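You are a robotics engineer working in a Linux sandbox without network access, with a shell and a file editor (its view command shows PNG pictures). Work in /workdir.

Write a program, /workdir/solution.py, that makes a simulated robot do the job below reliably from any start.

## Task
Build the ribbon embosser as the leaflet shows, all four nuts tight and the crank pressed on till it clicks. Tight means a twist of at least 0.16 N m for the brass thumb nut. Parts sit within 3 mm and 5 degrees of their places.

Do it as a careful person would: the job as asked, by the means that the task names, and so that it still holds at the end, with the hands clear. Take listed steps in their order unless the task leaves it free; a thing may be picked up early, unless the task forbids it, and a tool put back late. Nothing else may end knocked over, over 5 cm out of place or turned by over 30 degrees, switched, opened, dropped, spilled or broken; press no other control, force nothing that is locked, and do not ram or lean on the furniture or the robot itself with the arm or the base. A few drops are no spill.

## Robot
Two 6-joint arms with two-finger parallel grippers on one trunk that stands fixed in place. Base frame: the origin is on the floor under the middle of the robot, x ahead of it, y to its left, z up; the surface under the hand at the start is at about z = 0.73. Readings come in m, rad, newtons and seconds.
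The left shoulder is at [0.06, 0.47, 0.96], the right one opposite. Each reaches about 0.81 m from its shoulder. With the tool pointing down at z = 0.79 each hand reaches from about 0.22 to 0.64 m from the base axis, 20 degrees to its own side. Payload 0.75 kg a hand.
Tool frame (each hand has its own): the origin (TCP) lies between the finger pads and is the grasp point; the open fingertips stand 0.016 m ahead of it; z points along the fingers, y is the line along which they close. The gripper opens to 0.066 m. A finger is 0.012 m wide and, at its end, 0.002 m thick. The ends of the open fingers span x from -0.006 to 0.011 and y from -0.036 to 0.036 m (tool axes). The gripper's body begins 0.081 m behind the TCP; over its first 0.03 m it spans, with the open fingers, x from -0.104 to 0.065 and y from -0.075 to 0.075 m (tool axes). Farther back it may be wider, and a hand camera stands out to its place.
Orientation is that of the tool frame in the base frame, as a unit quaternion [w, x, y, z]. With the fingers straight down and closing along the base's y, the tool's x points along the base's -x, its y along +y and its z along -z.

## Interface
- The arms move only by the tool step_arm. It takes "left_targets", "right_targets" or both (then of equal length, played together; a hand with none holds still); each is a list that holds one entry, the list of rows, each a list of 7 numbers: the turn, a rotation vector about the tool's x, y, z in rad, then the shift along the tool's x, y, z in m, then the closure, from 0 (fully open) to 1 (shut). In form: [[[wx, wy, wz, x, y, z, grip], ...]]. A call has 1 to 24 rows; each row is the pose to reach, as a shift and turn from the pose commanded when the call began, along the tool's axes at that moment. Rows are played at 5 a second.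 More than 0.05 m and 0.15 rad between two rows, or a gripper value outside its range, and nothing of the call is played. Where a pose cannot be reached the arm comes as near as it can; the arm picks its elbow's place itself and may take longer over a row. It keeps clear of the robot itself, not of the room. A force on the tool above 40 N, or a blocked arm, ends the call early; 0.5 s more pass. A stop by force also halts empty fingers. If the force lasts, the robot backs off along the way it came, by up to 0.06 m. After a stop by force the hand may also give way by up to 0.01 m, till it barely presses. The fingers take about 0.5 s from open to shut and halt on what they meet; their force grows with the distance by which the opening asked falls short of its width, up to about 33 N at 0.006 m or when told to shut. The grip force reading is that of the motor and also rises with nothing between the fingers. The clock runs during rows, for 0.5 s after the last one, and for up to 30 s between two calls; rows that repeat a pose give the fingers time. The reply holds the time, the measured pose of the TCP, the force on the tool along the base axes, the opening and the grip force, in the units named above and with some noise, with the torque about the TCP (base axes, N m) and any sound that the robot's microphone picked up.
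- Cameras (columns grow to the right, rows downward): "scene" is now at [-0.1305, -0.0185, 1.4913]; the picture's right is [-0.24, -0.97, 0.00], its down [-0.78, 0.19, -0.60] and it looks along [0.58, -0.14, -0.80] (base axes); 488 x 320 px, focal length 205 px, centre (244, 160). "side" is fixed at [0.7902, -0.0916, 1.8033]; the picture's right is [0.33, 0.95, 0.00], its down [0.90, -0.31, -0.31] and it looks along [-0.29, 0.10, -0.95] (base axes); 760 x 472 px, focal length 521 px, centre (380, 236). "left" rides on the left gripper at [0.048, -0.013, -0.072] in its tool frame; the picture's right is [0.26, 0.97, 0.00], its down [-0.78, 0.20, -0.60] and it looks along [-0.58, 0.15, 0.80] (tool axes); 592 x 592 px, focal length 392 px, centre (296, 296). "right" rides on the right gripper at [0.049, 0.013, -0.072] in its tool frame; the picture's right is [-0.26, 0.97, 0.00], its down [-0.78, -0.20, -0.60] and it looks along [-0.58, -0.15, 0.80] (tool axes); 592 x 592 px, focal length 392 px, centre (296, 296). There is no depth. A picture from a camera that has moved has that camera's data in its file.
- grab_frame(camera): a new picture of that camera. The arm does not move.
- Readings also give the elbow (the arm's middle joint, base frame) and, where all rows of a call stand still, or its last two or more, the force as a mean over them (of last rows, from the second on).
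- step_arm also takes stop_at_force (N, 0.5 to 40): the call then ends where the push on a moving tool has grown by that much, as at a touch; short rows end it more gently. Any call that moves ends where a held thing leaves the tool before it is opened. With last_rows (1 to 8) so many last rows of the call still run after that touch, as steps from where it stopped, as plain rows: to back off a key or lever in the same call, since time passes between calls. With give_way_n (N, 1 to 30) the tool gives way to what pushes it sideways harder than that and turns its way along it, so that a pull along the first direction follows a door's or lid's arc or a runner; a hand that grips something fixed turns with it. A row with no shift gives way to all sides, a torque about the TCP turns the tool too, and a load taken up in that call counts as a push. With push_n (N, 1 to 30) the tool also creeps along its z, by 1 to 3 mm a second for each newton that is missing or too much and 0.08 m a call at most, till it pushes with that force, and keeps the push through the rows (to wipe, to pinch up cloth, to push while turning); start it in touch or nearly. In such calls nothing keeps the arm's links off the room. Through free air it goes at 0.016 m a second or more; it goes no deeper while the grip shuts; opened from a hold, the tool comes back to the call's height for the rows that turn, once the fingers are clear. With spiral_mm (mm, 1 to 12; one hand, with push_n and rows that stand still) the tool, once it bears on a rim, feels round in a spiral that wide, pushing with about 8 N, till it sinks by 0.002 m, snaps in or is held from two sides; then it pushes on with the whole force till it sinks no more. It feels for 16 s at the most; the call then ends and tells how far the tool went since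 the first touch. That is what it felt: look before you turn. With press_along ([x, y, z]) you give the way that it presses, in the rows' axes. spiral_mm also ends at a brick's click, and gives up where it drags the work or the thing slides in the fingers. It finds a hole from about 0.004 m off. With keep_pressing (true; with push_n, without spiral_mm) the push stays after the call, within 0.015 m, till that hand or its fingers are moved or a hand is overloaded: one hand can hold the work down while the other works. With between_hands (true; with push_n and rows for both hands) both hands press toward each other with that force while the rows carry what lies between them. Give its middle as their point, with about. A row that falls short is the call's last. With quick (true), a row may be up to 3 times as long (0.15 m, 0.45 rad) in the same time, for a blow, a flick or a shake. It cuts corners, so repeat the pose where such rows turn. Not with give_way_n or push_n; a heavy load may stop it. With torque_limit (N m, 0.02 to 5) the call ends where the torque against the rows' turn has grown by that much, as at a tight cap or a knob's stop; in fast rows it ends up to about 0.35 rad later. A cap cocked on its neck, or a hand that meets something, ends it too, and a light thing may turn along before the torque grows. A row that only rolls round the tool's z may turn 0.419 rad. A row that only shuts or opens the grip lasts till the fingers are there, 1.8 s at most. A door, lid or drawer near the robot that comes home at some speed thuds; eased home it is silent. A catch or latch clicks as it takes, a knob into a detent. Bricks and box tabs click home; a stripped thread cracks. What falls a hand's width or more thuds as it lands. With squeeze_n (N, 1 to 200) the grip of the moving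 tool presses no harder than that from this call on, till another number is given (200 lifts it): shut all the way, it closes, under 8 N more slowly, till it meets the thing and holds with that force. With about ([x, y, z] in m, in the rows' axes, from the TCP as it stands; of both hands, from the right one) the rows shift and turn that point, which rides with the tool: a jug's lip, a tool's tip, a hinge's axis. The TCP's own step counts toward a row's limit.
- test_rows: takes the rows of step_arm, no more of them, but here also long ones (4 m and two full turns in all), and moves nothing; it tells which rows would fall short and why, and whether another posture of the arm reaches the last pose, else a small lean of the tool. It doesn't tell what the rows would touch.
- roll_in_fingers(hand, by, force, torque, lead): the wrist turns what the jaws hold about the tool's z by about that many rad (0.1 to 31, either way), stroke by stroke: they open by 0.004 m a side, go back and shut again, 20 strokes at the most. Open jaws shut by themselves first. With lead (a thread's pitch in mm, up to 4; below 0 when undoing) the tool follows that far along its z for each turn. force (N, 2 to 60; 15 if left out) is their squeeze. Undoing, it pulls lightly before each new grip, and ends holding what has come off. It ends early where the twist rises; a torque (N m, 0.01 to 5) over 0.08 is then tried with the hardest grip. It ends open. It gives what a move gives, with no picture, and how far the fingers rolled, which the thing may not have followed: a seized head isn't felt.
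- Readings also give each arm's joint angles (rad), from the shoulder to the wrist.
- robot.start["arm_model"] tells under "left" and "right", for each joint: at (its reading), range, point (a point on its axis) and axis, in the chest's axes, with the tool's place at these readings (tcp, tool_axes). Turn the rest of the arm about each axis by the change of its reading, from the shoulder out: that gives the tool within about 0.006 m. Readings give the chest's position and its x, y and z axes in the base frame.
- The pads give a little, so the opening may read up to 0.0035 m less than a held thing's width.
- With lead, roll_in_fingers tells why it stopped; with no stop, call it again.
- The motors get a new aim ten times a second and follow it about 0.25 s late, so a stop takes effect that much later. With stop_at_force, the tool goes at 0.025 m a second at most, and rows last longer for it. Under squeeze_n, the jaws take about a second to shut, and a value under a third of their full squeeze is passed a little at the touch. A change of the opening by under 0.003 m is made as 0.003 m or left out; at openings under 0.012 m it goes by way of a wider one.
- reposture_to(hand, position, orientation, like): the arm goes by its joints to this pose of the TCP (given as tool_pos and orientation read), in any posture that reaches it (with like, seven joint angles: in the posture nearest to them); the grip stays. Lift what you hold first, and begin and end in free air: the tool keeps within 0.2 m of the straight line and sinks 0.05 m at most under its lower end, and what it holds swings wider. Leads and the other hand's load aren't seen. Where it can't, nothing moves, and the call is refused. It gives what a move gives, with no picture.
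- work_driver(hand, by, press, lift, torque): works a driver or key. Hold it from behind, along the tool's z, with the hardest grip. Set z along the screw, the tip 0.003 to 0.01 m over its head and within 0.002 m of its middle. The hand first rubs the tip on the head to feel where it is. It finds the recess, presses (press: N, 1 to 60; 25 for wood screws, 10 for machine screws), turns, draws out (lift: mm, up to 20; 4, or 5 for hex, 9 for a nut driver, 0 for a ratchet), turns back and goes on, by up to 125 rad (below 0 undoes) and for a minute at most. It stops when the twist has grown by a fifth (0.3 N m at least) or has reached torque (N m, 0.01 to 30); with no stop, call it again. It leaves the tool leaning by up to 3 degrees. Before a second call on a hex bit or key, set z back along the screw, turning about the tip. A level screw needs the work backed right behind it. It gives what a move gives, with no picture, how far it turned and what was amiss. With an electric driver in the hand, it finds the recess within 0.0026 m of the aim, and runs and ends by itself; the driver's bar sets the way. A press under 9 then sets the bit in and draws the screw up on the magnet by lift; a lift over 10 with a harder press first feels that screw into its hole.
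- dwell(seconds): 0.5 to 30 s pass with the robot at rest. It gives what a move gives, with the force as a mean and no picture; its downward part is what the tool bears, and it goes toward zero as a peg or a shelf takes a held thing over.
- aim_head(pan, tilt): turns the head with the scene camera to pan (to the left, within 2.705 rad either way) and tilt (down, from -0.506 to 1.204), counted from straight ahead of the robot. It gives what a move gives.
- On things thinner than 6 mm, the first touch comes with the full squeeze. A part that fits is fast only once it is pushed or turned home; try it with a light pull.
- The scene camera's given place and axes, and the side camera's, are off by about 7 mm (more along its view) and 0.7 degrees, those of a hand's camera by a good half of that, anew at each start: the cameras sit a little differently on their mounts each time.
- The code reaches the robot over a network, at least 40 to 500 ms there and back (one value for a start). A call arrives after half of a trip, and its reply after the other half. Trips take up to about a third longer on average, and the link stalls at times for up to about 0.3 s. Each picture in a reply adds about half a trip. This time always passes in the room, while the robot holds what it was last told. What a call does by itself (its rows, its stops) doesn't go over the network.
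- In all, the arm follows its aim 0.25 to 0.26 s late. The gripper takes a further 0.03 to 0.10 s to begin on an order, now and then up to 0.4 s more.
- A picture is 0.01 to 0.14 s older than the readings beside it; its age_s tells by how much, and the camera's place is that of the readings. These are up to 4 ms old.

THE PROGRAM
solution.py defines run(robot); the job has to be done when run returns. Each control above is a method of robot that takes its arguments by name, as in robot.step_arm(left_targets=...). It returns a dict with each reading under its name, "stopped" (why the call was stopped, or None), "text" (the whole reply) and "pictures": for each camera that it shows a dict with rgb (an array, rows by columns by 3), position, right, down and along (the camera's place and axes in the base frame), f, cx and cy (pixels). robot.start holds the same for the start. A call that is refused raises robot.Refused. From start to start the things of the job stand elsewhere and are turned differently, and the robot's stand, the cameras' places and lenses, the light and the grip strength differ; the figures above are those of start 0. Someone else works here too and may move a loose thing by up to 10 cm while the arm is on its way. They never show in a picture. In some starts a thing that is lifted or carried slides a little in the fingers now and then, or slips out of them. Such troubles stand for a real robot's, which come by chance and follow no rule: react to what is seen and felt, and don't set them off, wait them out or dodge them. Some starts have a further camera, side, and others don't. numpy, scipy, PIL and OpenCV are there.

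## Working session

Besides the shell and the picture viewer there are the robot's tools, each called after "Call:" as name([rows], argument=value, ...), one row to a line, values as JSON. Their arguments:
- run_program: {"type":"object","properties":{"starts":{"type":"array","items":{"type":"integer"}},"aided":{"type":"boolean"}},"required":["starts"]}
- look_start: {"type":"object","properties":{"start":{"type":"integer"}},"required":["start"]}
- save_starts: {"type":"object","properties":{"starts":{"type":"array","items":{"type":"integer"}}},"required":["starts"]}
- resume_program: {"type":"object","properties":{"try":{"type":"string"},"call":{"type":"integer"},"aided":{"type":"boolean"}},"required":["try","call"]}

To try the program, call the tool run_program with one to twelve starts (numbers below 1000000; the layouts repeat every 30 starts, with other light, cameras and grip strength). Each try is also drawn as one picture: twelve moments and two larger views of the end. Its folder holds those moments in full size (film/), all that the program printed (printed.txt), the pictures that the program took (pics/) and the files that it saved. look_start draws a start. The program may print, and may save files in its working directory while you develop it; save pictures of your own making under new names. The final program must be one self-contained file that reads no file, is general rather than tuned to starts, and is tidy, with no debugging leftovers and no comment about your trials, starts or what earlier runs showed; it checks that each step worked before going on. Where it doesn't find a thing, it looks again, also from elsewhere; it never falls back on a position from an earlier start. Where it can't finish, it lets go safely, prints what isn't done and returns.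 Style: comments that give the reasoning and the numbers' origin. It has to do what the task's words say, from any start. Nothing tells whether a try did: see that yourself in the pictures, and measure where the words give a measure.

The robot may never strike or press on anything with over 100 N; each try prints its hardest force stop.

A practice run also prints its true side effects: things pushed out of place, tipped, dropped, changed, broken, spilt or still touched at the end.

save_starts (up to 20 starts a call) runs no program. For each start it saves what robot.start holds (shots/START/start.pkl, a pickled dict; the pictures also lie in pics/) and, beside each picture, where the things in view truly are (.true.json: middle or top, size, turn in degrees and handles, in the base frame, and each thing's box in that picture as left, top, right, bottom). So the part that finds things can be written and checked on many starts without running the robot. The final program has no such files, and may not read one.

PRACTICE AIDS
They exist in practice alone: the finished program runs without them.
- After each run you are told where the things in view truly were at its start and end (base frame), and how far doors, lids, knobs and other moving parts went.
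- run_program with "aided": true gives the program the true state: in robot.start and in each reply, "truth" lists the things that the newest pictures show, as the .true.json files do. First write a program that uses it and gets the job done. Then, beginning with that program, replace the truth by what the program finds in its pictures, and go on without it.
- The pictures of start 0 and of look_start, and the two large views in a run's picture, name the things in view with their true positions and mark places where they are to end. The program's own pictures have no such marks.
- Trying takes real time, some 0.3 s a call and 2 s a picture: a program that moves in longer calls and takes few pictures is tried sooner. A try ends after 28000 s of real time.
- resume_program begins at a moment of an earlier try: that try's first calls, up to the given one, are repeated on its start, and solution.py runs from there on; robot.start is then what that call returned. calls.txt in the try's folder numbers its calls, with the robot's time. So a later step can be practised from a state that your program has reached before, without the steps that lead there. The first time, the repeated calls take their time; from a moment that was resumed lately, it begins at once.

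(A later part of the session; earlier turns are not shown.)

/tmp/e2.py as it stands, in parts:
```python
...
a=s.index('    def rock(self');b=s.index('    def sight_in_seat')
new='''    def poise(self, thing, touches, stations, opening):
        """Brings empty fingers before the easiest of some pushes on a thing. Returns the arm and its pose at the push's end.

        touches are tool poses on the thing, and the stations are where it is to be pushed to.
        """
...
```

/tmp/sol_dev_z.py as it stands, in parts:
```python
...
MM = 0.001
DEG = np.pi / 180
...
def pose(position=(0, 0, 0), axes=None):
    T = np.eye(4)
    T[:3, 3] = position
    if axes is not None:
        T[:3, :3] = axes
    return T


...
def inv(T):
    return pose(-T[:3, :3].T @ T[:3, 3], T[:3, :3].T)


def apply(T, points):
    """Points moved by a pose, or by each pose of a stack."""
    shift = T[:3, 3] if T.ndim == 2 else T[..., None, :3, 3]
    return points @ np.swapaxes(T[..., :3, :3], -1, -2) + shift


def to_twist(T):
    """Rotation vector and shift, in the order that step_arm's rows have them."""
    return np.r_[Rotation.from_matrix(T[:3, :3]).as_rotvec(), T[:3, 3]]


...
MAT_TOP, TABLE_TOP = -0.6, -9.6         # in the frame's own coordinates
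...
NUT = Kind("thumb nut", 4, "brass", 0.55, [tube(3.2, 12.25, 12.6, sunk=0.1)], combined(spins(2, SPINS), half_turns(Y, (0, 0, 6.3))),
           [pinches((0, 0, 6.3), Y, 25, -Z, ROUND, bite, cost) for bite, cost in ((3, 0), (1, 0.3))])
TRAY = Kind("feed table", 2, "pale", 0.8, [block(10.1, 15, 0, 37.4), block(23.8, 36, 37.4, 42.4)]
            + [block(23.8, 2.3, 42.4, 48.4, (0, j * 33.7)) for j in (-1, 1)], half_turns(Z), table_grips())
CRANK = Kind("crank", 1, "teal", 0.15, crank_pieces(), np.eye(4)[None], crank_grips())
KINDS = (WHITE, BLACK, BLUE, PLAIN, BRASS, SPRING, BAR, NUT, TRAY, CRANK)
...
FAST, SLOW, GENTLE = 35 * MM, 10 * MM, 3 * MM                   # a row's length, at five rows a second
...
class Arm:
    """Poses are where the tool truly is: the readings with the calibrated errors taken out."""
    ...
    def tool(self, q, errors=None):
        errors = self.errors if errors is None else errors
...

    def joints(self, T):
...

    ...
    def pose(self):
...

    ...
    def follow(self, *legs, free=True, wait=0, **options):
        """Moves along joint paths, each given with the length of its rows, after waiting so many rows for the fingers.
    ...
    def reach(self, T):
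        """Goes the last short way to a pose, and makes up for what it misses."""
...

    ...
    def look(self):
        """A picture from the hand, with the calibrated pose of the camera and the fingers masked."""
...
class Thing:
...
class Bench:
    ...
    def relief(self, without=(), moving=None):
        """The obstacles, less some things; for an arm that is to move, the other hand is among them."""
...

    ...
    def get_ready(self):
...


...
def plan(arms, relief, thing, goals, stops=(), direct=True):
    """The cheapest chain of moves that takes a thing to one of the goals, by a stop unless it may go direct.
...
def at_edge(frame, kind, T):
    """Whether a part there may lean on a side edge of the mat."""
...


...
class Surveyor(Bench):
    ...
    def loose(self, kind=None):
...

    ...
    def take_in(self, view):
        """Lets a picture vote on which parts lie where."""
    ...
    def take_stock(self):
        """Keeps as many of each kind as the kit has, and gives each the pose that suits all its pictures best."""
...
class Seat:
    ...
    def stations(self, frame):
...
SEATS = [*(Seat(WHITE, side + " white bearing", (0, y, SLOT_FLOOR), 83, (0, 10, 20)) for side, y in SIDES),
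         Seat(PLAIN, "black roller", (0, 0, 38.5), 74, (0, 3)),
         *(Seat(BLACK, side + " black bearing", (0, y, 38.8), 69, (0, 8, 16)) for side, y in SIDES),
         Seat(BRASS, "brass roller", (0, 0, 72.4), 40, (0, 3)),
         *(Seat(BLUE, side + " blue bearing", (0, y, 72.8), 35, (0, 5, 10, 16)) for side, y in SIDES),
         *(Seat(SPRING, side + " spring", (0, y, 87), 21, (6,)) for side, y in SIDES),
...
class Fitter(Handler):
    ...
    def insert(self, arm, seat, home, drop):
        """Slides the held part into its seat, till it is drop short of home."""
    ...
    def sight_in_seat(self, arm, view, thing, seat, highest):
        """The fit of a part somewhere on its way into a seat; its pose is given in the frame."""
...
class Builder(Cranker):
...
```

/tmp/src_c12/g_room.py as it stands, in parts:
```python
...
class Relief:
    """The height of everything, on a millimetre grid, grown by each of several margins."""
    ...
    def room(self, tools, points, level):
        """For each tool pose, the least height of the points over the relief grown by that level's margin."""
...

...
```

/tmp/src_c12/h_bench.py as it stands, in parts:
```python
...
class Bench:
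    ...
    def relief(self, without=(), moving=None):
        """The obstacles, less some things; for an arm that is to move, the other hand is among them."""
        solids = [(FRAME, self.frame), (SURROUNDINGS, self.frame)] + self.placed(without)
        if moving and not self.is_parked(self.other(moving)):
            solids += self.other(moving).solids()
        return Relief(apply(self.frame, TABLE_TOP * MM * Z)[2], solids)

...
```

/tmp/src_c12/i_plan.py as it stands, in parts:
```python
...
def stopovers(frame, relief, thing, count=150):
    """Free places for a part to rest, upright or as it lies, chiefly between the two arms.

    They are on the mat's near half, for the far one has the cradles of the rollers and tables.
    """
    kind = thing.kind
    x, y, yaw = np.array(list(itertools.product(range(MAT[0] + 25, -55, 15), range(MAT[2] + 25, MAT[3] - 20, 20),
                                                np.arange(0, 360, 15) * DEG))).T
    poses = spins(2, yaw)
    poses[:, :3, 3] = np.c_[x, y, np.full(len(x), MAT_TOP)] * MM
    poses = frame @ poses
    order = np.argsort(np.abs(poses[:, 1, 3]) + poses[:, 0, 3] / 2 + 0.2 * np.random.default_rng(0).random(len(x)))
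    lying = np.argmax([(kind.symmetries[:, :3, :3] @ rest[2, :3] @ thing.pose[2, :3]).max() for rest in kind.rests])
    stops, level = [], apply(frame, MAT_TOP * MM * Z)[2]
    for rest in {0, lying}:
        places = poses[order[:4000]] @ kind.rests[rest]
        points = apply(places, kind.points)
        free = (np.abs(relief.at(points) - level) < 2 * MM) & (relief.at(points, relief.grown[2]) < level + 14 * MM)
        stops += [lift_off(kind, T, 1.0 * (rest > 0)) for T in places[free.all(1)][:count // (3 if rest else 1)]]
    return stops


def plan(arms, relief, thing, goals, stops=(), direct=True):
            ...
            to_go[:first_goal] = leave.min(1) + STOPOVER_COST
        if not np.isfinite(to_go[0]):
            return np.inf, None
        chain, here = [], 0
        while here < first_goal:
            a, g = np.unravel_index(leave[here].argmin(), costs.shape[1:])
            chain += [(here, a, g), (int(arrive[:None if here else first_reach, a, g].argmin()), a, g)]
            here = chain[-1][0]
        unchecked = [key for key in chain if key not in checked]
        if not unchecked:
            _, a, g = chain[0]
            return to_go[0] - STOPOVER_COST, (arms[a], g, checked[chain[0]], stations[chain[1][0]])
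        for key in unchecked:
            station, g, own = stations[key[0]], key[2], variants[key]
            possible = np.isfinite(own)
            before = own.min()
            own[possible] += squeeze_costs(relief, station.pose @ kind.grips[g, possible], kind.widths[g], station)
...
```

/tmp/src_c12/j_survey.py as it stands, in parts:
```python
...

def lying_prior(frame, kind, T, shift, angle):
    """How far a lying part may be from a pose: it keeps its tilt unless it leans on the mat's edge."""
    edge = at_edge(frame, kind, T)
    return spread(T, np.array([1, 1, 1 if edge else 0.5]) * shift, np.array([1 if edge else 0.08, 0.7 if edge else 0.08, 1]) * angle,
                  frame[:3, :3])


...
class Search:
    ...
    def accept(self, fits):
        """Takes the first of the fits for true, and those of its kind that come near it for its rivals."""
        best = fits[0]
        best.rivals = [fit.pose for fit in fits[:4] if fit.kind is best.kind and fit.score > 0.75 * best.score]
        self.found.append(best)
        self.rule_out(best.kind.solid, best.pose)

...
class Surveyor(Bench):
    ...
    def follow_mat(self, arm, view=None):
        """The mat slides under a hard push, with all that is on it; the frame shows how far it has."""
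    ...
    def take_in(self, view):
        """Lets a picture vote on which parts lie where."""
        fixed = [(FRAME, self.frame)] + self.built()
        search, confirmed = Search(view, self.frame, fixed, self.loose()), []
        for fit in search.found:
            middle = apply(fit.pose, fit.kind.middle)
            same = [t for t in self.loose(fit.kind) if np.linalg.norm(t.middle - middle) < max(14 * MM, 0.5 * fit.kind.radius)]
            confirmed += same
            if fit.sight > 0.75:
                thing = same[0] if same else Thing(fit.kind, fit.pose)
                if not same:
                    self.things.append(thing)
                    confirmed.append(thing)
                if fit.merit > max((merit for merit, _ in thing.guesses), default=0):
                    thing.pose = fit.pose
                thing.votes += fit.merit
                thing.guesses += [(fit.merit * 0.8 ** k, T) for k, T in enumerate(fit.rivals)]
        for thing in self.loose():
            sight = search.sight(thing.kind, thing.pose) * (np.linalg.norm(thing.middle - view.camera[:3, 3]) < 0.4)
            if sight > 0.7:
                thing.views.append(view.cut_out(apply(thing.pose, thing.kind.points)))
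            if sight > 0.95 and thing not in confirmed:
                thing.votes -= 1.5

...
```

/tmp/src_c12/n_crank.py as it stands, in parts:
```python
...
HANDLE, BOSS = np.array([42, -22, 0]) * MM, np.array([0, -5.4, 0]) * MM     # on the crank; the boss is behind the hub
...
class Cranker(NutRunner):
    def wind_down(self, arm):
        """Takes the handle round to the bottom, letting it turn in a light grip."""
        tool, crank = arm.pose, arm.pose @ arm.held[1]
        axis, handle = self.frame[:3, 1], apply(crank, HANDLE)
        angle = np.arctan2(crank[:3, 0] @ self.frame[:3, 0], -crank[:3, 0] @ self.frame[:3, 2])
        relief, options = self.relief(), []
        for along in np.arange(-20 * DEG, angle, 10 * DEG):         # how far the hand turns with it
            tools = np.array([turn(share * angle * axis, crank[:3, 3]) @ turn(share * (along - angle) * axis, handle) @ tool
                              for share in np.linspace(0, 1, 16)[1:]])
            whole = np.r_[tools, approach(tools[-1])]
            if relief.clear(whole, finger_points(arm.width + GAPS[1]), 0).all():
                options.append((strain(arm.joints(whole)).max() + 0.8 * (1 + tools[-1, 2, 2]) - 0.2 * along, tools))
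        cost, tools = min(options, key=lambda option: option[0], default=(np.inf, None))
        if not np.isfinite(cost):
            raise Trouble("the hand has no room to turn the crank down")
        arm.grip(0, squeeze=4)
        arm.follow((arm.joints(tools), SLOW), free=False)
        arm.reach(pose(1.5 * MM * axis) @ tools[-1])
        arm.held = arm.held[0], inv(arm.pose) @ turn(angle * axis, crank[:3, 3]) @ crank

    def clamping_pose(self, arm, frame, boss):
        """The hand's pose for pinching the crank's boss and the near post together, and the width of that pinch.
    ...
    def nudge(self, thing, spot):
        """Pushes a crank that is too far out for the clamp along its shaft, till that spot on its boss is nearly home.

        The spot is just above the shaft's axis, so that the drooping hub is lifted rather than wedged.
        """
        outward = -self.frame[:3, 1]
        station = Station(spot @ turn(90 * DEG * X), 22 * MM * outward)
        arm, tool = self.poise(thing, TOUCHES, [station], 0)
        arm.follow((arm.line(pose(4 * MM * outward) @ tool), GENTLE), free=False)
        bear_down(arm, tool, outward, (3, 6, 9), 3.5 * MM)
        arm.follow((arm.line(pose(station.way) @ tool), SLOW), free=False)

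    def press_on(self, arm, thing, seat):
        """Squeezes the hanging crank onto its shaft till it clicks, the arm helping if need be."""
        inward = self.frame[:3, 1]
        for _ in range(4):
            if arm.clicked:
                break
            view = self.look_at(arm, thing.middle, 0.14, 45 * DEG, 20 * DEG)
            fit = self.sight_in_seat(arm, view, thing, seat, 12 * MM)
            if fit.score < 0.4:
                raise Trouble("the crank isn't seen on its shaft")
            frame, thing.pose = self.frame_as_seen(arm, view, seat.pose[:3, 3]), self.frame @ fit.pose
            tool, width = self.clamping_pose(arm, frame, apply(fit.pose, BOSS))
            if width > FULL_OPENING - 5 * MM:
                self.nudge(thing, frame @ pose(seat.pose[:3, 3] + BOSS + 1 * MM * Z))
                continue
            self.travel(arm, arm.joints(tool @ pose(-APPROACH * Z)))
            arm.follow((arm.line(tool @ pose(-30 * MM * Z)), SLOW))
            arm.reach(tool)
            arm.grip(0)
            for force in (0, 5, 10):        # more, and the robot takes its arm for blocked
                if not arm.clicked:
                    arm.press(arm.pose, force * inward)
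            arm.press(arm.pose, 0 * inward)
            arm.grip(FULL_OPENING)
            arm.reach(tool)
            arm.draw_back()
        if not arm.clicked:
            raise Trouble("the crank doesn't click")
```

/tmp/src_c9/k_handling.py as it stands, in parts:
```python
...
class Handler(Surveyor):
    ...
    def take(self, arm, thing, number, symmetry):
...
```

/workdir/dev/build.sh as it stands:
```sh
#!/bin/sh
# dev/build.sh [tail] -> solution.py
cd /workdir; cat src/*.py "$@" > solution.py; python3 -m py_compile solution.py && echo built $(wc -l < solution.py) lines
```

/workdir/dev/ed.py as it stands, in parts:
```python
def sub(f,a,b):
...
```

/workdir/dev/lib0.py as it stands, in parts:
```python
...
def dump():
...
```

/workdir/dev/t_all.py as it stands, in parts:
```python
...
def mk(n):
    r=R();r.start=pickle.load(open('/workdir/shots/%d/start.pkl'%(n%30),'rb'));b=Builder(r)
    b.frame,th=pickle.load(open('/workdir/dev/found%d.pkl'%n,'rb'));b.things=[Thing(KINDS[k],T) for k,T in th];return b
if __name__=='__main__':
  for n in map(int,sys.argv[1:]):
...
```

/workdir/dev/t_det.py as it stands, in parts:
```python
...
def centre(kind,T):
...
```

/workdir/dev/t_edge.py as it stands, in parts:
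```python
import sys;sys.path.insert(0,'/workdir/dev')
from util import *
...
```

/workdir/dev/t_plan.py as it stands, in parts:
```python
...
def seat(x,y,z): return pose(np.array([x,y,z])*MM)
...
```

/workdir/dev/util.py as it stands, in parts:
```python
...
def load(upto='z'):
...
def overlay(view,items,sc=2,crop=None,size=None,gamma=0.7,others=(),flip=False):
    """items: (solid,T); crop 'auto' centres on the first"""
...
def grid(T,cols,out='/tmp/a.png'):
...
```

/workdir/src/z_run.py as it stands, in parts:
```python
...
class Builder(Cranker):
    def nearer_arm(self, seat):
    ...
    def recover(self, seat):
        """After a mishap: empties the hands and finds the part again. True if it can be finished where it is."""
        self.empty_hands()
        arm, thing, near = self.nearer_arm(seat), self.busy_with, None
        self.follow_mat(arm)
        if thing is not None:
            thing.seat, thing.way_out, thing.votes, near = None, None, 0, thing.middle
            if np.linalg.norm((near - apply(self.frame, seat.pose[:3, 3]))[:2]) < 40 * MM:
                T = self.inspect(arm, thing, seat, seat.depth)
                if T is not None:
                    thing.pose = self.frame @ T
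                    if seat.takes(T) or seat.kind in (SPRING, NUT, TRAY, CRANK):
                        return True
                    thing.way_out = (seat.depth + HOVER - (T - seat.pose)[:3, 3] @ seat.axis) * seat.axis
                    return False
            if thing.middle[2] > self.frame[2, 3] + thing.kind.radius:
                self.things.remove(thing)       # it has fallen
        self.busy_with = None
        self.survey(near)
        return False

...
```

View /tmp/c.png

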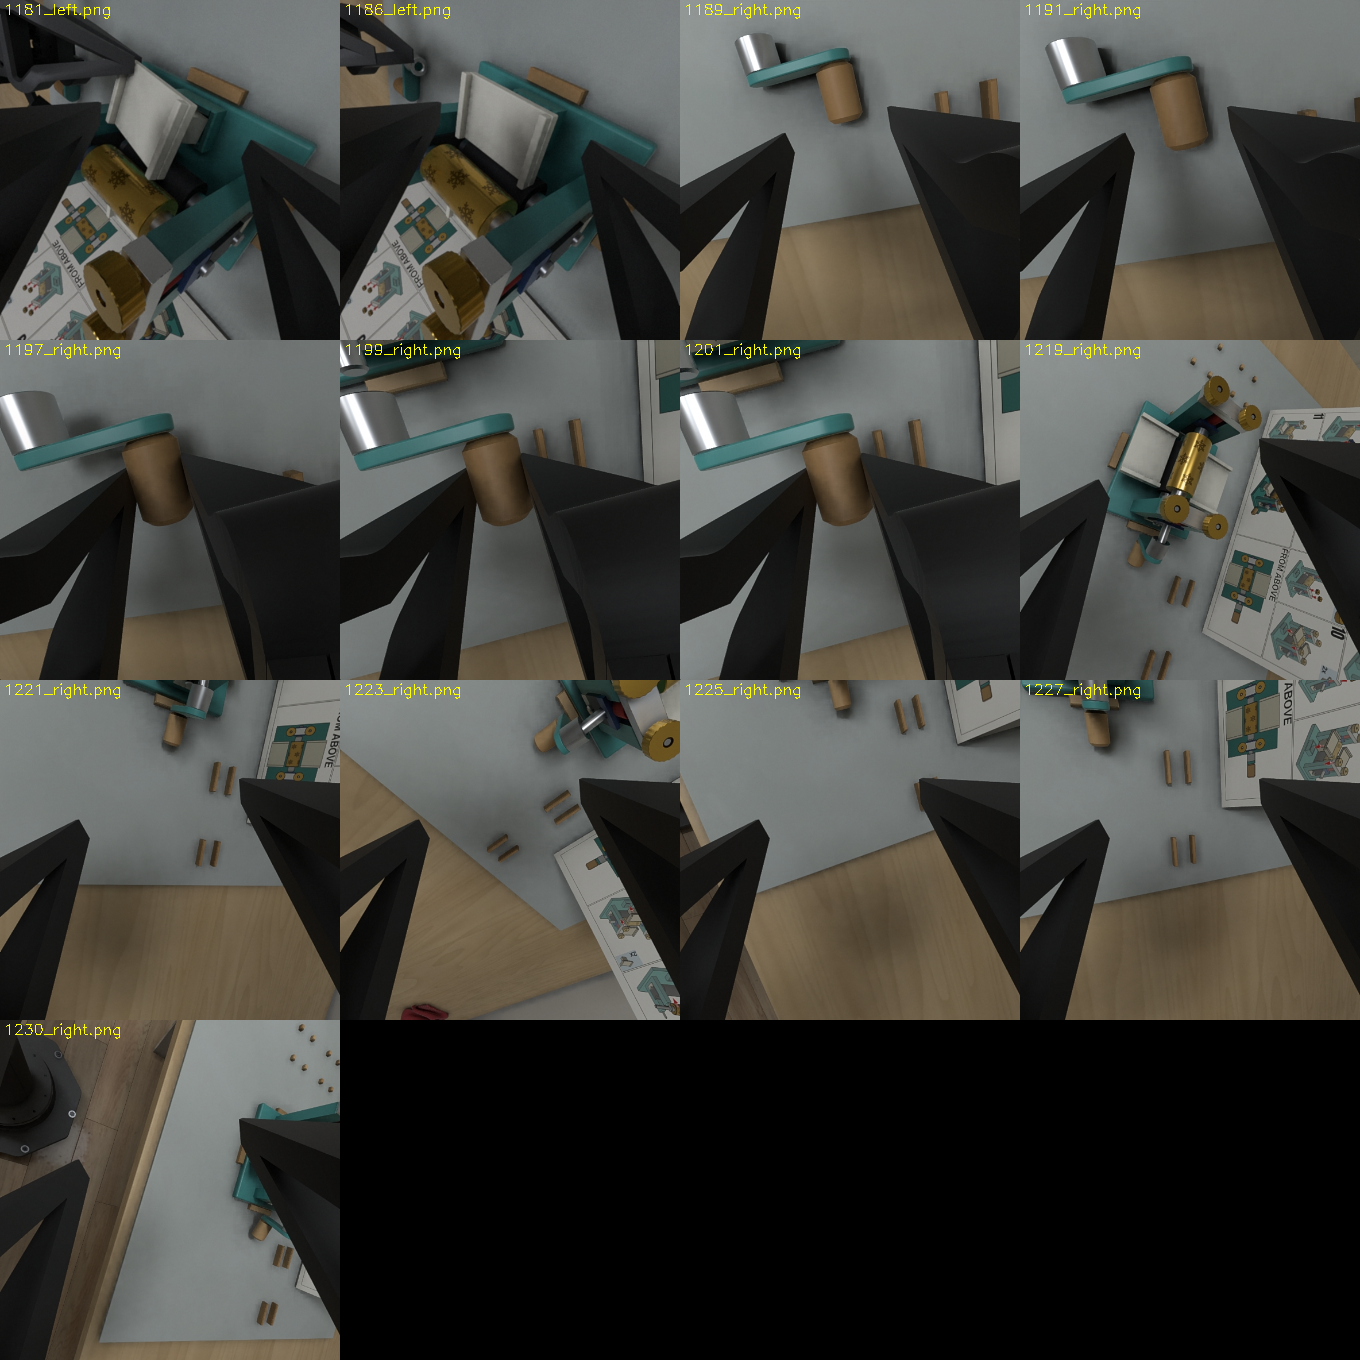

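```bash
cd /workdir && export OMP_NUM_THREADS=1; cat > dev/replay.py <<'E'
# replays calibration + survey of a clean run from its pictures
import sys;sys.path.insert(0,'/workdir/dev')
from util import *
globals().update(load('z'))
from PIL import Image
def pics(run):
    out=[]
    for f in glob.glob('/workdir/runs/%s/pics/*.json'%run):
        n,s=os.path.basename(f)[:-5].split('_');out.append((int(n),s,f))
    return sorted(out)
def pic(f): return dict(json.load(open(f)),rgb=np.array(Image.open(f[:-4]+'png').convert('RGB')))
class R:
    def __init__(s,run,layout):
        s.start=pickle.load(open('/workdir/shots/%d/start.pkl'%layout,'rb'));s.p=[p for p in pics(run) if p[0]>0];s.n=0
    def aim_head(s,**k): pass
    def grab_frame(s,camera):
        k=[i for i,p in enumerate(s.p) if p[1]==camera][0];p=s.p.pop(k);s.n=p[0];return dict(pictures={camera:pic(p[2])})
def start(run,layout):
    r=R(run,layout);b=Builder(r)
    Arm.reposture=lambda s,q:None
    def grip(s,o,**k): s.opening=o;s.width=min(o,0.0659)
    Arm.grip=grip
    Bench.look_at=lambda s,arm,*a,**k: arm.look()
    b.get_ready();return r,b
if __name__=='__main__':
    r,b=start(sys.argv[1],int(sys.argv[2]));print(r.n,b.frame[:3,3]*1e3,to_twist(b.frame)[:3]/DEG,*(a.errors[:6]/DEG for a in b.arms))
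    while r.p[0][0]<=int(sys.argv[3]):
        b.take_in(b.arms[r.p[0][1]=='right'].look())
    b.take_stock()
    for t in b.things: print(t.kind.name,(t.middle*1e3).round(),(apply(inv(b.frame),t.middle)*1e3).round(1),round(t.votes),'tilt %.1f'%(np.arccos(abs(t.pose[2,2]))/DEG))
    pickle.dump((b.frame,[(KINDS.index(t.kind),t.pose) for t in b.things],[(a.errors,a.mount) for a in b.arms]),open('/tmp/rep.pkl','wb'))
E
python3 dev/replay.py 044_start393 3 82 & python3 - <<'E'
import cv2,numpy as np
t=[]
for n,(x,y) in ((1219,(260,340)),(1223,(390,100)),(1221,(310,90)),(1230,(450,340))):
    im=cv2.copyMakeBorder(cv2.imread('runs/044_start418/pics/%d_right.png'%n),90,90,90,90,0);t.append(cv2.resize((255*(im[y:y+180,x:x+180]/255)**.7).astype('uint8'),(400,400),interpolation=cv2.INTER_CUBIC))
cv2.imwrite('/tmp/c.png',np.hstack(t))
E
wait; cat src/g_room.py | sed -n 1,120p; grep -n "EMPTY =" src/*.py
```

```text
56 [ 461.47 -105.29  743.93] [-0.04 -0.59 -1.09] [-1.8  -0.35 -0.21  3.09 -2.87 -1.67] [-2.28 -0.62 -0.21  3.76  1.92  1.57]
crank [ 459. -324.  754.] [   1.8 -218.9   10.4] 18 tilt 0.7
feed table [ 485. -425.  774.] [  30.  -319.5   29.5] 18 tilt 1.3
feed table [ 619. -394.  776.] [ 163.6 -285.6   29.8] 19 tilt 1.6
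red spring [ 283. -310.  751.] [-174.7 -207.9    8.4] 15 tilt 0.8
thumb nut [ 390. -297.  748.] [ -67.3 -192.9    5.1] 19 tilt 0.7
thumb nut [ 262. -402.  748.] [-193.9 -300.3    5.5] 11 tilt 0.7
thumb nut [ 260. -255.  746.] [-198.9 -153.4    4.4] 17 tilt 0.4
thumb nut [ 331. -383.  749.] [-124.7 -280.1    5.9] 12 tilt 0.6
blue upper bearing [320.  39. 750.] [-144.1  141.8    7.4] 4 tilt 0.6
blue upper bearing [304. 155. 749.] [-162.7  256.9    7.1] 5 tilt 0.6
black middle bearing [276. -26. 758.] [-186.4   75.9   15.7] 5 tilt 0.4
black middle bearing [399.   5. 759.] [-64.6 108.9  15.6] 6 tilt 0.7
bridge bar [ 292. -123.  746.] [-168.6  -20.7    4.1] 12 tilt 0.6
bridge bar [ 292. -123.  746.] [-168.9  -20.7    3.9] 12 tilt 0.6
white lower bearing [260.  38. 747.] [-204.6  139.7    5.5] 2 tilt 0.6
brass pattern roller [546. 102. 759.] [ 80.4 209.1  14.6] 8 tilt 8.1


# ---------------------------------------------------------------- obstacles and routes

class Relief:
    """The height of everything, on a millimetre grid, grown by each of several margins."""

    MARGINS = (1, 5, 12, 20)
    CORNER, SHAPE = np.array([-0.1, -0.8]), (1600, 1100)
    DECK_FRONT, DECK_TOP = 0.2, 0.835       # the robot's own deck, as the scene and side cameras show it

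    def __init__(self, floor, solids):
        height = np.full(self.SHAPE, floor / MM, np.float32)
        height[:, :int((self.DECK_FRONT - self.CORNER[0]) / MM)] = self.DECK_TOP / MM
        triangles = np.concatenate([np.zeros((0, 3, 3))] + [apply(T, s.triangles) for s, T in solids])
        triangles = triangles[np.cross(triangles[:, 1] - triangles[:, 0], triangles[:, 2] - triangles[:, 0])[:, 2] > 1e-9]
        tops = triangles[..., 2].max(1) / MM
        cells = ((triangles[..., :2] - self.CORNER) / MM * 8).round().astype(np.int32)
        for k in np.argsort(tops):
            cv2.fillConvexPoly(height, cells[k], float(tops[k]), shift=3)
        self.floor, self.height = floor, height
        self.grown = [cv2.dilate(height, np.ones((2 * m + 1, 2 * m + 1))) + m for m in self.MARGINS]

    def at(self, points, heights=None):
        cells = np.clip((points[..., :2] - self.CORNER) / MM + 0.5, 0, np.array(self.SHAPE[::-1]) - 1).astype(np.int32)
        return (self.height if heights is None else heights).take(cells[..., 1] * self.SHAPE[1] + cells[..., 0]) * MM

    def room(self, tools, points, level):
        """For each tool pose, the least height of the points over the relief grown by that level's margin."""
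        points = apply(tools, points)
        return (points[..., 2] - self.at(points, self.grown[level])).min(-1)

    def clear(self, tools, points, level):
        """Which poses keep these points clear by that level's margin, and the hand's body by the next."""
        return (self.room(tools, points, level) > 0) & (self.room(tools, BODY_POINTS, level + 1) > 0)


CRUISE = 40 * MM        # over the table: above the pegs of the mat's cradles, which the relief lacks


def route(arm, relief, goal, points):
    """Three legs that lead to the goal: out of the near things, across, and in again.

    The ways out draw back along the fingers or rise straight up, and then raise the whole arm at
    the shoulder, which is never out of reach. points are the fingers and what they hold.
    """
    def clear(path, level):
        tools = arm.tool(arm.divided(path, (4 + 5 * level) * MM, 0.03 + 0.03 * level)[1:])
        return relief.clear(tools, points, level).all() and (level < 2 or apply(tools, points)[..., 2].min() > relief.floor + CRUISE)

    def ways_out(q, needs_must=False):
        ways = []
        for back, rise in ((0, 0), (0.03, 0), (0.07, 0), (0, 0.04), (0, 0.08), (0.02, 0.05)):
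            drawn = arm.joints(pose(rise * Z) @ arm.tool(q) @ pose(-back * Z))
            if back + rise and (np.abs(drawn - q).max() > 1 or strain(drawn) == np.inf):
                continue
            for lift in (0, 0.06, 0.14, 0.25, 0.4, 0.6):
                path = [q, drawn, drawn - [0, lift, 0, 0, 0, 0]]
                if clear(path[-1:] * 2, 2):
                    if clear(path, 0):
                        ways.append((back + rise + 0.6 * lift + (0 if clear(path, 1) else 0.3), path))
                    elif needs_must:    # a hand that is already hard by something leaves the way it came
                        ways.append((10 - 10 * (rise if arm.held else back) + lift, path))
        return ways

    for (_, out), (_, into) in sorted(itertools.product(ways_out(arm.q, True), ways_out(goal)), key=lambda w: w[0][0] + w[1][0]):
        if clear([out[-1], into[-1]], 2):
            return (out[1:], 2 * SLOW), (into[-1:], FAST), (into[-2::-1], 1.5 * SLOW)
    raise Trouble("no free way for the %s arm" % arm.side)
src/d_hand.py:7:EMPTY = 0.6 * MM                        # shut fingers that read less than this hold nothing
```

View /tmp/c.png

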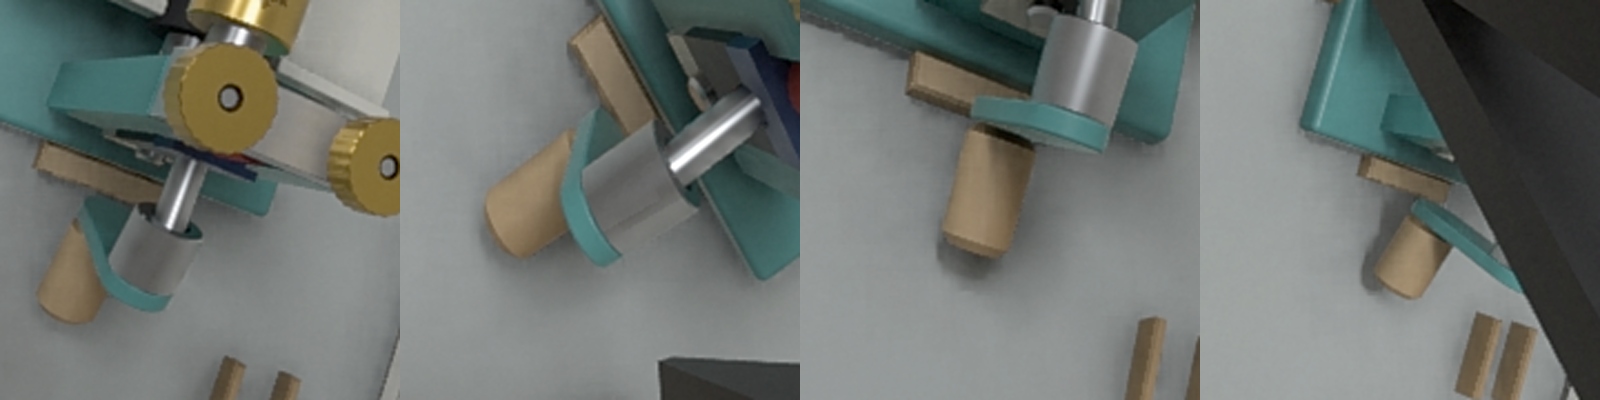

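```bash
cd /workdir && export OMP_NUM_THREADS=1; cat > /tmp/p.py <<'E'
import sys;sys.path.insert(0,'/workdir/dev')
from replay import *
r=R('044_start393',3);b=Builder(r)
b.frame,th,ar=pickle.load(open('/tmp/rep.pkl','rb'))
for a,(e,m) in zip(b.arms,ar): a.errors,a.mount=e,m
b.things=[Thing(KINDS[k],T) for k,T in th if KINDS[k] in(NUT,TRAY,CRANK)]
for s in SEATS[:12]:
    t=Thing(s.kind,b.frame@s.pose);t.seat=s.pose;b.things.append(t)
for s in SEATS[12:16]:
    goals=s.stations(b.frame)
    for t in b.loose(NUT):
        rel=b.relief([t]);out=[]
        for dz in (0,-2,-3,-4,-5):
            P=t.pose;t.pose=pose(dz*MM*Z)@P
            c,m=plan(b.arms,rel,t,goals);out.append('%.2f'%c);t.pose=P
        print(s.name,(t.middle*1e3).round(),at_edge(b.frame,NUT,t.pose),out)
# resurvey
r,b2=start('044_start393',3);b2.things=[t for t in b.things if t.kind is not NUT]
for s in SEATS[12:14]:
    t=Thing(s.kind,b.frame@s.pose);t.seat=s.pose;b2.things.append(t)
P=[p for p in r.p if p[1]=='right' and p[0]>860];print([p[0] for p in P])
for lo,hi in ((860,905),(905,935),(935,965),(965,1000),(1000,1030),(1030,1070)):
    r.p=[p for p in P if lo<p[0]<=hi]
    for t in b2.loose(): t.votes=min(t.votes,3)
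    while r.p: b2.take_in(b2.arms[1].look())
    b2.take_stock()
    for t in b2.things: t.views,t.guesses=[],[]
    print(lo,[((apply(inv(b2.frame),t.middle)*1e3).round(1).tolist(),round(t.votes),'%.0f'%(np.arccos(abs(t.pose[2,2]))/DEG),'%.2f'%plan(b2.arms,b2.relief([t]),t,SEATS[14].stations(b2.frame))[0]) for t in b2.loose(NUT)],flush=True)
    if lo>900: break
E
python3 /tmp/p.py & cat > /tmp/q.py <<'E'
import sys;sys.path.insert(0,'/workdir/dev')
from replay import *
for run,l in (('044_start393',3),('044_start399',9),('044_start398',8),('044_start418',28)):
    r,b=start(run,l);print(run,r.n,b.frame[:3,3]*1e3,to_twist(b.frame)[:3]/DEG,*(a.errors[:6]/DEG for a in b.arms))
    for arm,q,seen,w in b.sightings:
        off=to_twist(inv(b.frame)@arm.tool(q)@arm.mount@seen);print('   ',arm.side,off[:3]/DEG,off[3:]*1e3,w@off)
    break
E
python3 /tmp/q.py; wait
```

```text
044_start393 56 [ 461.47 -105.29  743.93] [-0.04 -0.59 -1.09] [-1.8  -0.35 -0.21  3.09 -2.87 -1.67] [-2.28 -0.62 -0.21  3.76  1.92  1.57]
    left [ 0.18 -0.14  0.06] [ 0.2  -0.29 -0.34] [ 0.91 -0.8   0.12 -0.25 -1.16 -0.5 ]
    left [ 0.07 -0.12 -0.08] [ 0.17 -0.1  -0.39] [ 0.36 -0.67 -0.58 -0.13 -0.37 -0.69]
    left [0.01 0.15 0.22] [-0.05  0.16  1.04] [ 0.07  0.92  1.5  -0.12  0.29  1.48]
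    left [ 0.25 -0.03  0.06] [ 0.45  0.66 -0.02] [ 1.73 -0.19  0.23  0.77  0.05  0.01]
    left [ 0.04 -0.11  0.18] [ 0.31 -0.06  0.36] [ 0.24 -0.68  1.05 -0.15 -0.37  0.46]
    right [-0.07  0.21  0.05] [-0.81 -0.24  0.19] [-0.34  1.09  0.28 -0.33 -0.15  0.46]
    right [-0.24 -0.01 -0.09] [-0.15 -0.62  0.34] [-1.31 -0.11 -0.54 -0.43  0.04  0.58]
    right [-0.16  0.03 -0.19] [ 0.83 -0.2  -0.74] [-0.92  0.17 -0.7   1.46  0.5  -1.14]
    right [-0.07 -0.16 -0.07] [ 0.5  -0.21  0.34] [-0.47 -1.16 -0.54  0.08 -0.09  0.77]
    right [-0.24 -0.27 -0.15] [ 0.41  0.11 -0.57] [-1.36 -1.74 -0.83 -0.79  1.24 -0.93]
far left nut [ 390. -297.  748.] False ['inf', 'inf', 'inf', 'inf', 'inf']
far left nut [ 262. -402.  748.] False ['inf', 'inf', 'inf', 'inf', 'inf']
far left nut [ 260. -255.  746.] False ['1.00', 'inf', 'inf', 'inf', 'inf']
far left nut [ 331. -383.  749.] False ['inf', 'inf', 'inf', 'inf', 'inf']
near left nut [ 390. -297.  748.] False ['inf', 'inf', 'inf', 'inf', 'inf']
near left nut [ 262. -402.  748.] False ['inf', 'inf', 'inf', 'inf', 'inf']
near left nut [ 260. -255.  746.] False ['0.85', 'inf', 'inf', 'inf', 'inf']
near left nut [ 331. -383.  749.] False ['inf', 'inf', 'inf', 'inf', 'inf']
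far right nut [ 390. -297.  748.] False ['inf', 'inf', 'inf', 'inf', 'inf']
far right nut [ 262. -402.  748.] False ['inf', 'inf', 'inf', 'inf', 'inf']
far right nut [ 260. -255.  746.] False ['0.80', 'inf', 'inf', 'inf', 'inf']
far right nut [ 331. -383.  749.] False ['inf', 'inf', 'inf', 'inf', 'inf']
near right nut [ 390. -297.  748.] False ['inf', 'inf', 'inf', 'inf', 'inf']
near right nut [ 262. -402.  748.] False ['inf', 'inf', 'inf', 'inf', 'inf']
near right nut [ 260. -255.  746.] False ['0.80', 'inf', 'inf', 'inf', 'inf']
near right nut [ 331. -383.  749.] False ['inf', 'inf', 'inf', 'inf', 'inf']
[862, 864, 866, 868, 870, 872, 874, 877, 880, 902, 904, 906, 908, 910, 912, 914, 917, 935, 937, 939, 941, 943, 945, 947, 949, 951, 973, 975, 977, 979, 981, 983, 985, 987, 989, 1008, 1010, 1012, 1014, 1016, 1019, 1021, 1024, 1028, 1042, 1044, 1046, 1048, 1050, 1052, 1054, 1056, 1059]
860 [([-193.9, -300.7, 4.5], 15, '1', 'inf'), ([-124.2, -279.9, 6.0], 19, '1', 'inf')]
905 [([-193.9, -301.0, 3.7], 11, '1', 'inf'), ([-124.0, -280.1, 5.6], 15, '0', 'inf')]
```

```bash
cd /workdir && export OMP_NUM_THREADS=1 && grep -n "Relief(\|\.floor\|relief.at(\|\.height\b" src/*.py && python3 - <<'E'
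import sys;sys.path.insert(0,'dev')
from ed import sub
sub('g_room.py','''    """The height of everything, on a millimetre grid, grown by each of several margins."""
''','''    """The height of everything, on a millimetre grid, grown by each of several margins.

    What the calibration leaves of the arms' errors makes the table seem to slope by up to a degree,
    which over the mat is more than the fingertips' room. So the grid is kept with that slope taken out.
    """
''')
sub('g_room.py','''    def __init__(self, floor, solids):
        height = np.full(self.SHAPE, floor / MM, np.float32)
''','''    def __init__(self, frame, solids):
        self.centre, self.slope, self.floor = frame[:2, 3], -frame[:2, 2], apply(frame, TABLE_TOP * MM * Z)[2]
        height = np.full(self.SHAPE, self.floor / MM, np.float32)
''')
sub('g_room.py','tops = triangles[..., 2].max(1) / MM','tops = (triangles[..., 2] - self.rise(triangles)).max(1) / MM')
sub('g_room.py','self.floor, self.height = floor, height','self.height = height')
sub('g_room.py','''    def at(self, points, heights=None):
''','''    def rise(self, points):
        return (points[..., 0] - self.centre[0]) * self.slope[0] + (points[..., 1] - self.centre[1]) * self.slope[1]

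    def at(self, points, heights=None):
''')
sub('g_room.py','''        return (self.height if heights is None else heights).take(cells[..., 1] * self.SHAPE[1] + cells[..., 0]) * MM
''','''        heights = self.height if heights is None else heights
        return heights.take(cells[..., 1] * self.SHAPE[1] + cells[..., 0]) * MM + self.rise(points)
''')
sub('h_bench.py','Relief(apply(self.frame, TABLE_TOP * MM * Z)[2], solids)','Relief(self.frame, solids)')
sub('i_plan.py','''    stops, level = [], apply(frame, MAT_TOP * MM * Z)[2]
''','''    stops = []
''')
sub('i_plan.py','''        free = (np.abs''','''        level = apply(frame, MAT_TOP * MM * Z)[2] + relief.rise(points)
        free = (np.abs''')
sub('i_plan.py','unchecked = [key for key in chain if key not in checked]','unchecked = set(chain) - set(checked)')
sub('j_survey.py','''        """Takes the first of the fits for true, and those of its kind that come near it for its rivals."""
        best = fits[0]
        best.rivals = [fit.pose for fit in fits[:4] if fit.kind is best.kind and fit.score > 0.75 * best.score]
''','''        """Takes the first of the fits for true, and those of the same part that are nearly as good for its rivals."""
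        best = fits[0]
        best.rivals = [fit.pose for fit in fits[:4] if fit.kind is best.kind and fit.score > 0.75 * best.score
                       and same_place(best.kind, fit.pose, best.pose)]
''')
sub('j_survey.py','''def lying_prior(''','''def same_place(kind, T, other):
    return np.linalg.norm(apply(T, kind.middle) - apply(other, kind.middle)) < max(14 * MM, 0.5 * kind.radius)


def lying_prior(''')
sub('j_survey.py','''            middle = apply(fit.pose, fit.kind.middle)
            same = [t for t in self.loose(fit.kind) if np.linalg.norm(t.middle - middle) < max(14 * MM, 0.5 * fit.kind.radius)]
''','''            same = [t for t in self.loose(fit.kind) if same_place(fit.kind, t.pose, fit.pose)]
''')
sub('n_crank.py','''        arm.follow((arm.joints(tools), SLOW), free=False)
        arm.reach(pose(1.5 * MM * axis) @ tools[-1])
''','''        with contextlib.suppress(Trouble):      # a light grip can't draw it off again; the next look tells how it hangs
            arm.follow((arm.joints(tools), SLOW), free=False)
            arm.reach(pose(1.5 * MM * axis) @ tools[-1])
''')
sub('n_crank.py','self.sight_in_seat(arm, view, thing, seat, 12 * MM)','self.sight_in_seat(arm, view, thing, seat, seat.depth)')
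sub('n_crank.py','22 * MM * outward','27 * MM * outward')
sub('z_run.py','''        arm, thing, near = self.nearer_arm(seat), self.busy_with, None
        self.follow_mat(arm)
''','''        arm, thing, near = self.nearer_arm(seat), self.busy_with, None
        self.follow_mat(arm)
        if thing is None and sum(t.kind is seat.kind for t in self.things) < seat.kind.count:
            thing = self.busy_with = Thing(seat.kind, self.frame @ seat.pose)       # it may have stayed behind in the seat
            self.things.append(thing)
''')
E
(python3 dev/replay.py 044_start393 3 82 | grep -i "bar\|nut"; sed -i '/^# resurvey/,$d; s/SEATS\[12:16\]/SEATS[14:15]/' /tmp/p.py; python3 /tmp/p.py ) & cat > /tmp/q.py <<'E'
import sys;sys.path.insert(0,'/workdir/dev')
from replay import *
r,b=start('044_start418',28);print(r.n,b.frame[:3,3]*1e3,to_twist(b.frame)[:3]/DEG)
for s in SEATS[:18]:
    t=Thing(s.kind,b.frame@s.pose);t.seat=s.pose;b.things.append(t)
s=SEATS[18];t=Thing(CRANK,b.frame@s.pose);b.things.append(t);a=b.arms[1];tiles=[]
r.p=[p for p in r.p if p[0]in(1219,1221,1223)]
v=a.look();b.follow_mat(a,v)
for k in range(3):
    if k: v=a.look()
    f=b.sight_in_seat(a,v,t,s,s.depth);print('%.2f %d'%(f.score,f.count),(f.pose-s.pose)[:3,3]*1e3,to_twist(f.pose@inv(s.pose))[:3]/DEG)
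    tiles.append(overlay(v,[(CRANK.solid,b.frame@f.pose)],crop='auto',size=400))
    if k==0:
        t.pose=b.frame@f.pose
        try:
            print('width',b.clamping_pose(a,b.frame,apply(f.pose,BOSS))[1])
        except Trouble as e: print(e)
grid(tiles,3)
E
python3 /tmp/q.py; wait; python3 dev/smoke.py | tail -1
```

```text
src/c_view.py:72:        keep &= np.diff(np.floor(np.cumsum(np.minimum(length / pitch, 1) * keep)), prepend=0) > 0
src/d_hand.py:36:    return points[np.unique(np.floor(points / cell), axis=0, return_index=True)[1]]
src/g_room.py:21:        self.floor, self.height = floor, height
src/g_room.py:26:        return (self.height if heights is None else heights).take(cells[..., 1] * self.SHAPE[1] + cells[..., 0]) * MM
src/g_room.py:49:        return relief.clear(tools, points, level).all() and (level < 2 or apply(tools, points)[..., 2].min() > relief.floor + CRUISE)
src/h_bench.py:47:        return Relief(apply(self.frame, TABLE_TOP * MM * Z)[2], solids)
src/h_bench.py:108:            if relief.clear(tools[k], points, 2) and (shown is not None or (ray[:, 2] > relief.at(ray)).all()):
src/i_plan.py:84:        free = (np.abs(relief.at(points) - level) < 2 * MM) & (relief.at(points, relief.grown[2]) < level + 14 * MM)
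54 [562.43 -98.67 739.7 ] [-0.01 -0.05  0.18]
0.39 156 [ -3.01 -11.41  -2.21] [14.59  0.17 -1.22]
width 0.06371899539212399
0.53 186 [ -1.87 -14.16  -4.81] [18.03  1.14  0.18]
0.33 169 [ -2.54 -13.73  -2.44] [ 8.36  1.69 -1.25]
thumb nut [ 390. -297.  748.] [ -67.3 -192.9    5.1] 19 tilt 0.7
thumb nut [ 262. -402.  748.] [-193.9 -300.3    5.5] 11 tilt 0.7
thumb nut [ 260. -255.  746.] [-198.9 -153.4    4.4] 17 tilt 0.4
thumb nut [ 331. -383.  749.] [-124.7 -280.1    5.9] 12 tilt 0.6
bridge bar [ 290. -181.  745.] [-170.   -79.1    2.7] 12 tilt 0.2
bridge bar [ 292. -123.  746.] [-168.8  -20.7    4. ] 12 tilt 0.6
far right nut [ 390. -297.  748.] False ['0.31', '0.61', '0.71', 'inf', 'inf']
far right nut [ 262. -402.  748.] False ['0.38', '0.68', '0.78', 'inf', 'inf']
far right nut [ 260. -255.  746.] False ['0.46', '0.76', 'inf', 'inf', 'inf']
far right nut [ 331. -383.  749.] False ['0.30', '0.52', '0.71', '0.82', 'inf']
Traceback (most recent call last):
  File "/workdir/dev/smoke.py", line 10, in <module>
    try: runpy.run_path('/workdir/solution.py')['run'](R())
         ~~~~~~~~~~~~~~~~~~~~~~~~~~~~~~~~~~~~~~~~~~~~~^^^^^
  File "/workdir/solution.py", line 2427, in run
    builder, left = Builder(robot), list(SEATS)
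                    ~~~~~~~^^^^^^^
  File "/workdir/solution.py", line 1022, in __init__
    self.arms = [Arm(robot, side) for side in ("left", "right")]
                 ~~~^^^^^^^^^^^^^
  File "/workdir/solution.py", line 740, in __init__
    chest = pose(robot.start["chest position"], np.array(robot.start["chest axes"]).T)
                 ~~~~~~~~~~~^^^^^^^^^^^^^^^^^^
KeyError: 'chest position'
```

```bash
cd /workdir; cat dev/smoke.py; dev/build.sh; python3 dev/smoke.py 2>&1 | tail -4
```

```text
# runs solution.py's run() up to the first robot call
import runpy,os,sys,traceback
os.makedirs('/tmp/smoke',exist_ok=True);os.chdir('/tmp/smoke')
class Done(BaseException): pass
class R:
    start={};Refused=KeyError
    def __getattr__(s,n):
        def f(**k): raise Done(n)
        return f
try: runpy.run_path('/workdir/solution.py')['run'](R())
except Done as e: print('smoke ok',e)
built 2459 lines
  File "/workdir/solution.py", line 740, in __init__
    chest = pose(robot.start["chest position"], np.array(robot.start["chest axes"]).T)
                 ~~~~~~~~~~~^^^^^^^^^^^^^^^^^^
KeyError: 'chest position'
```

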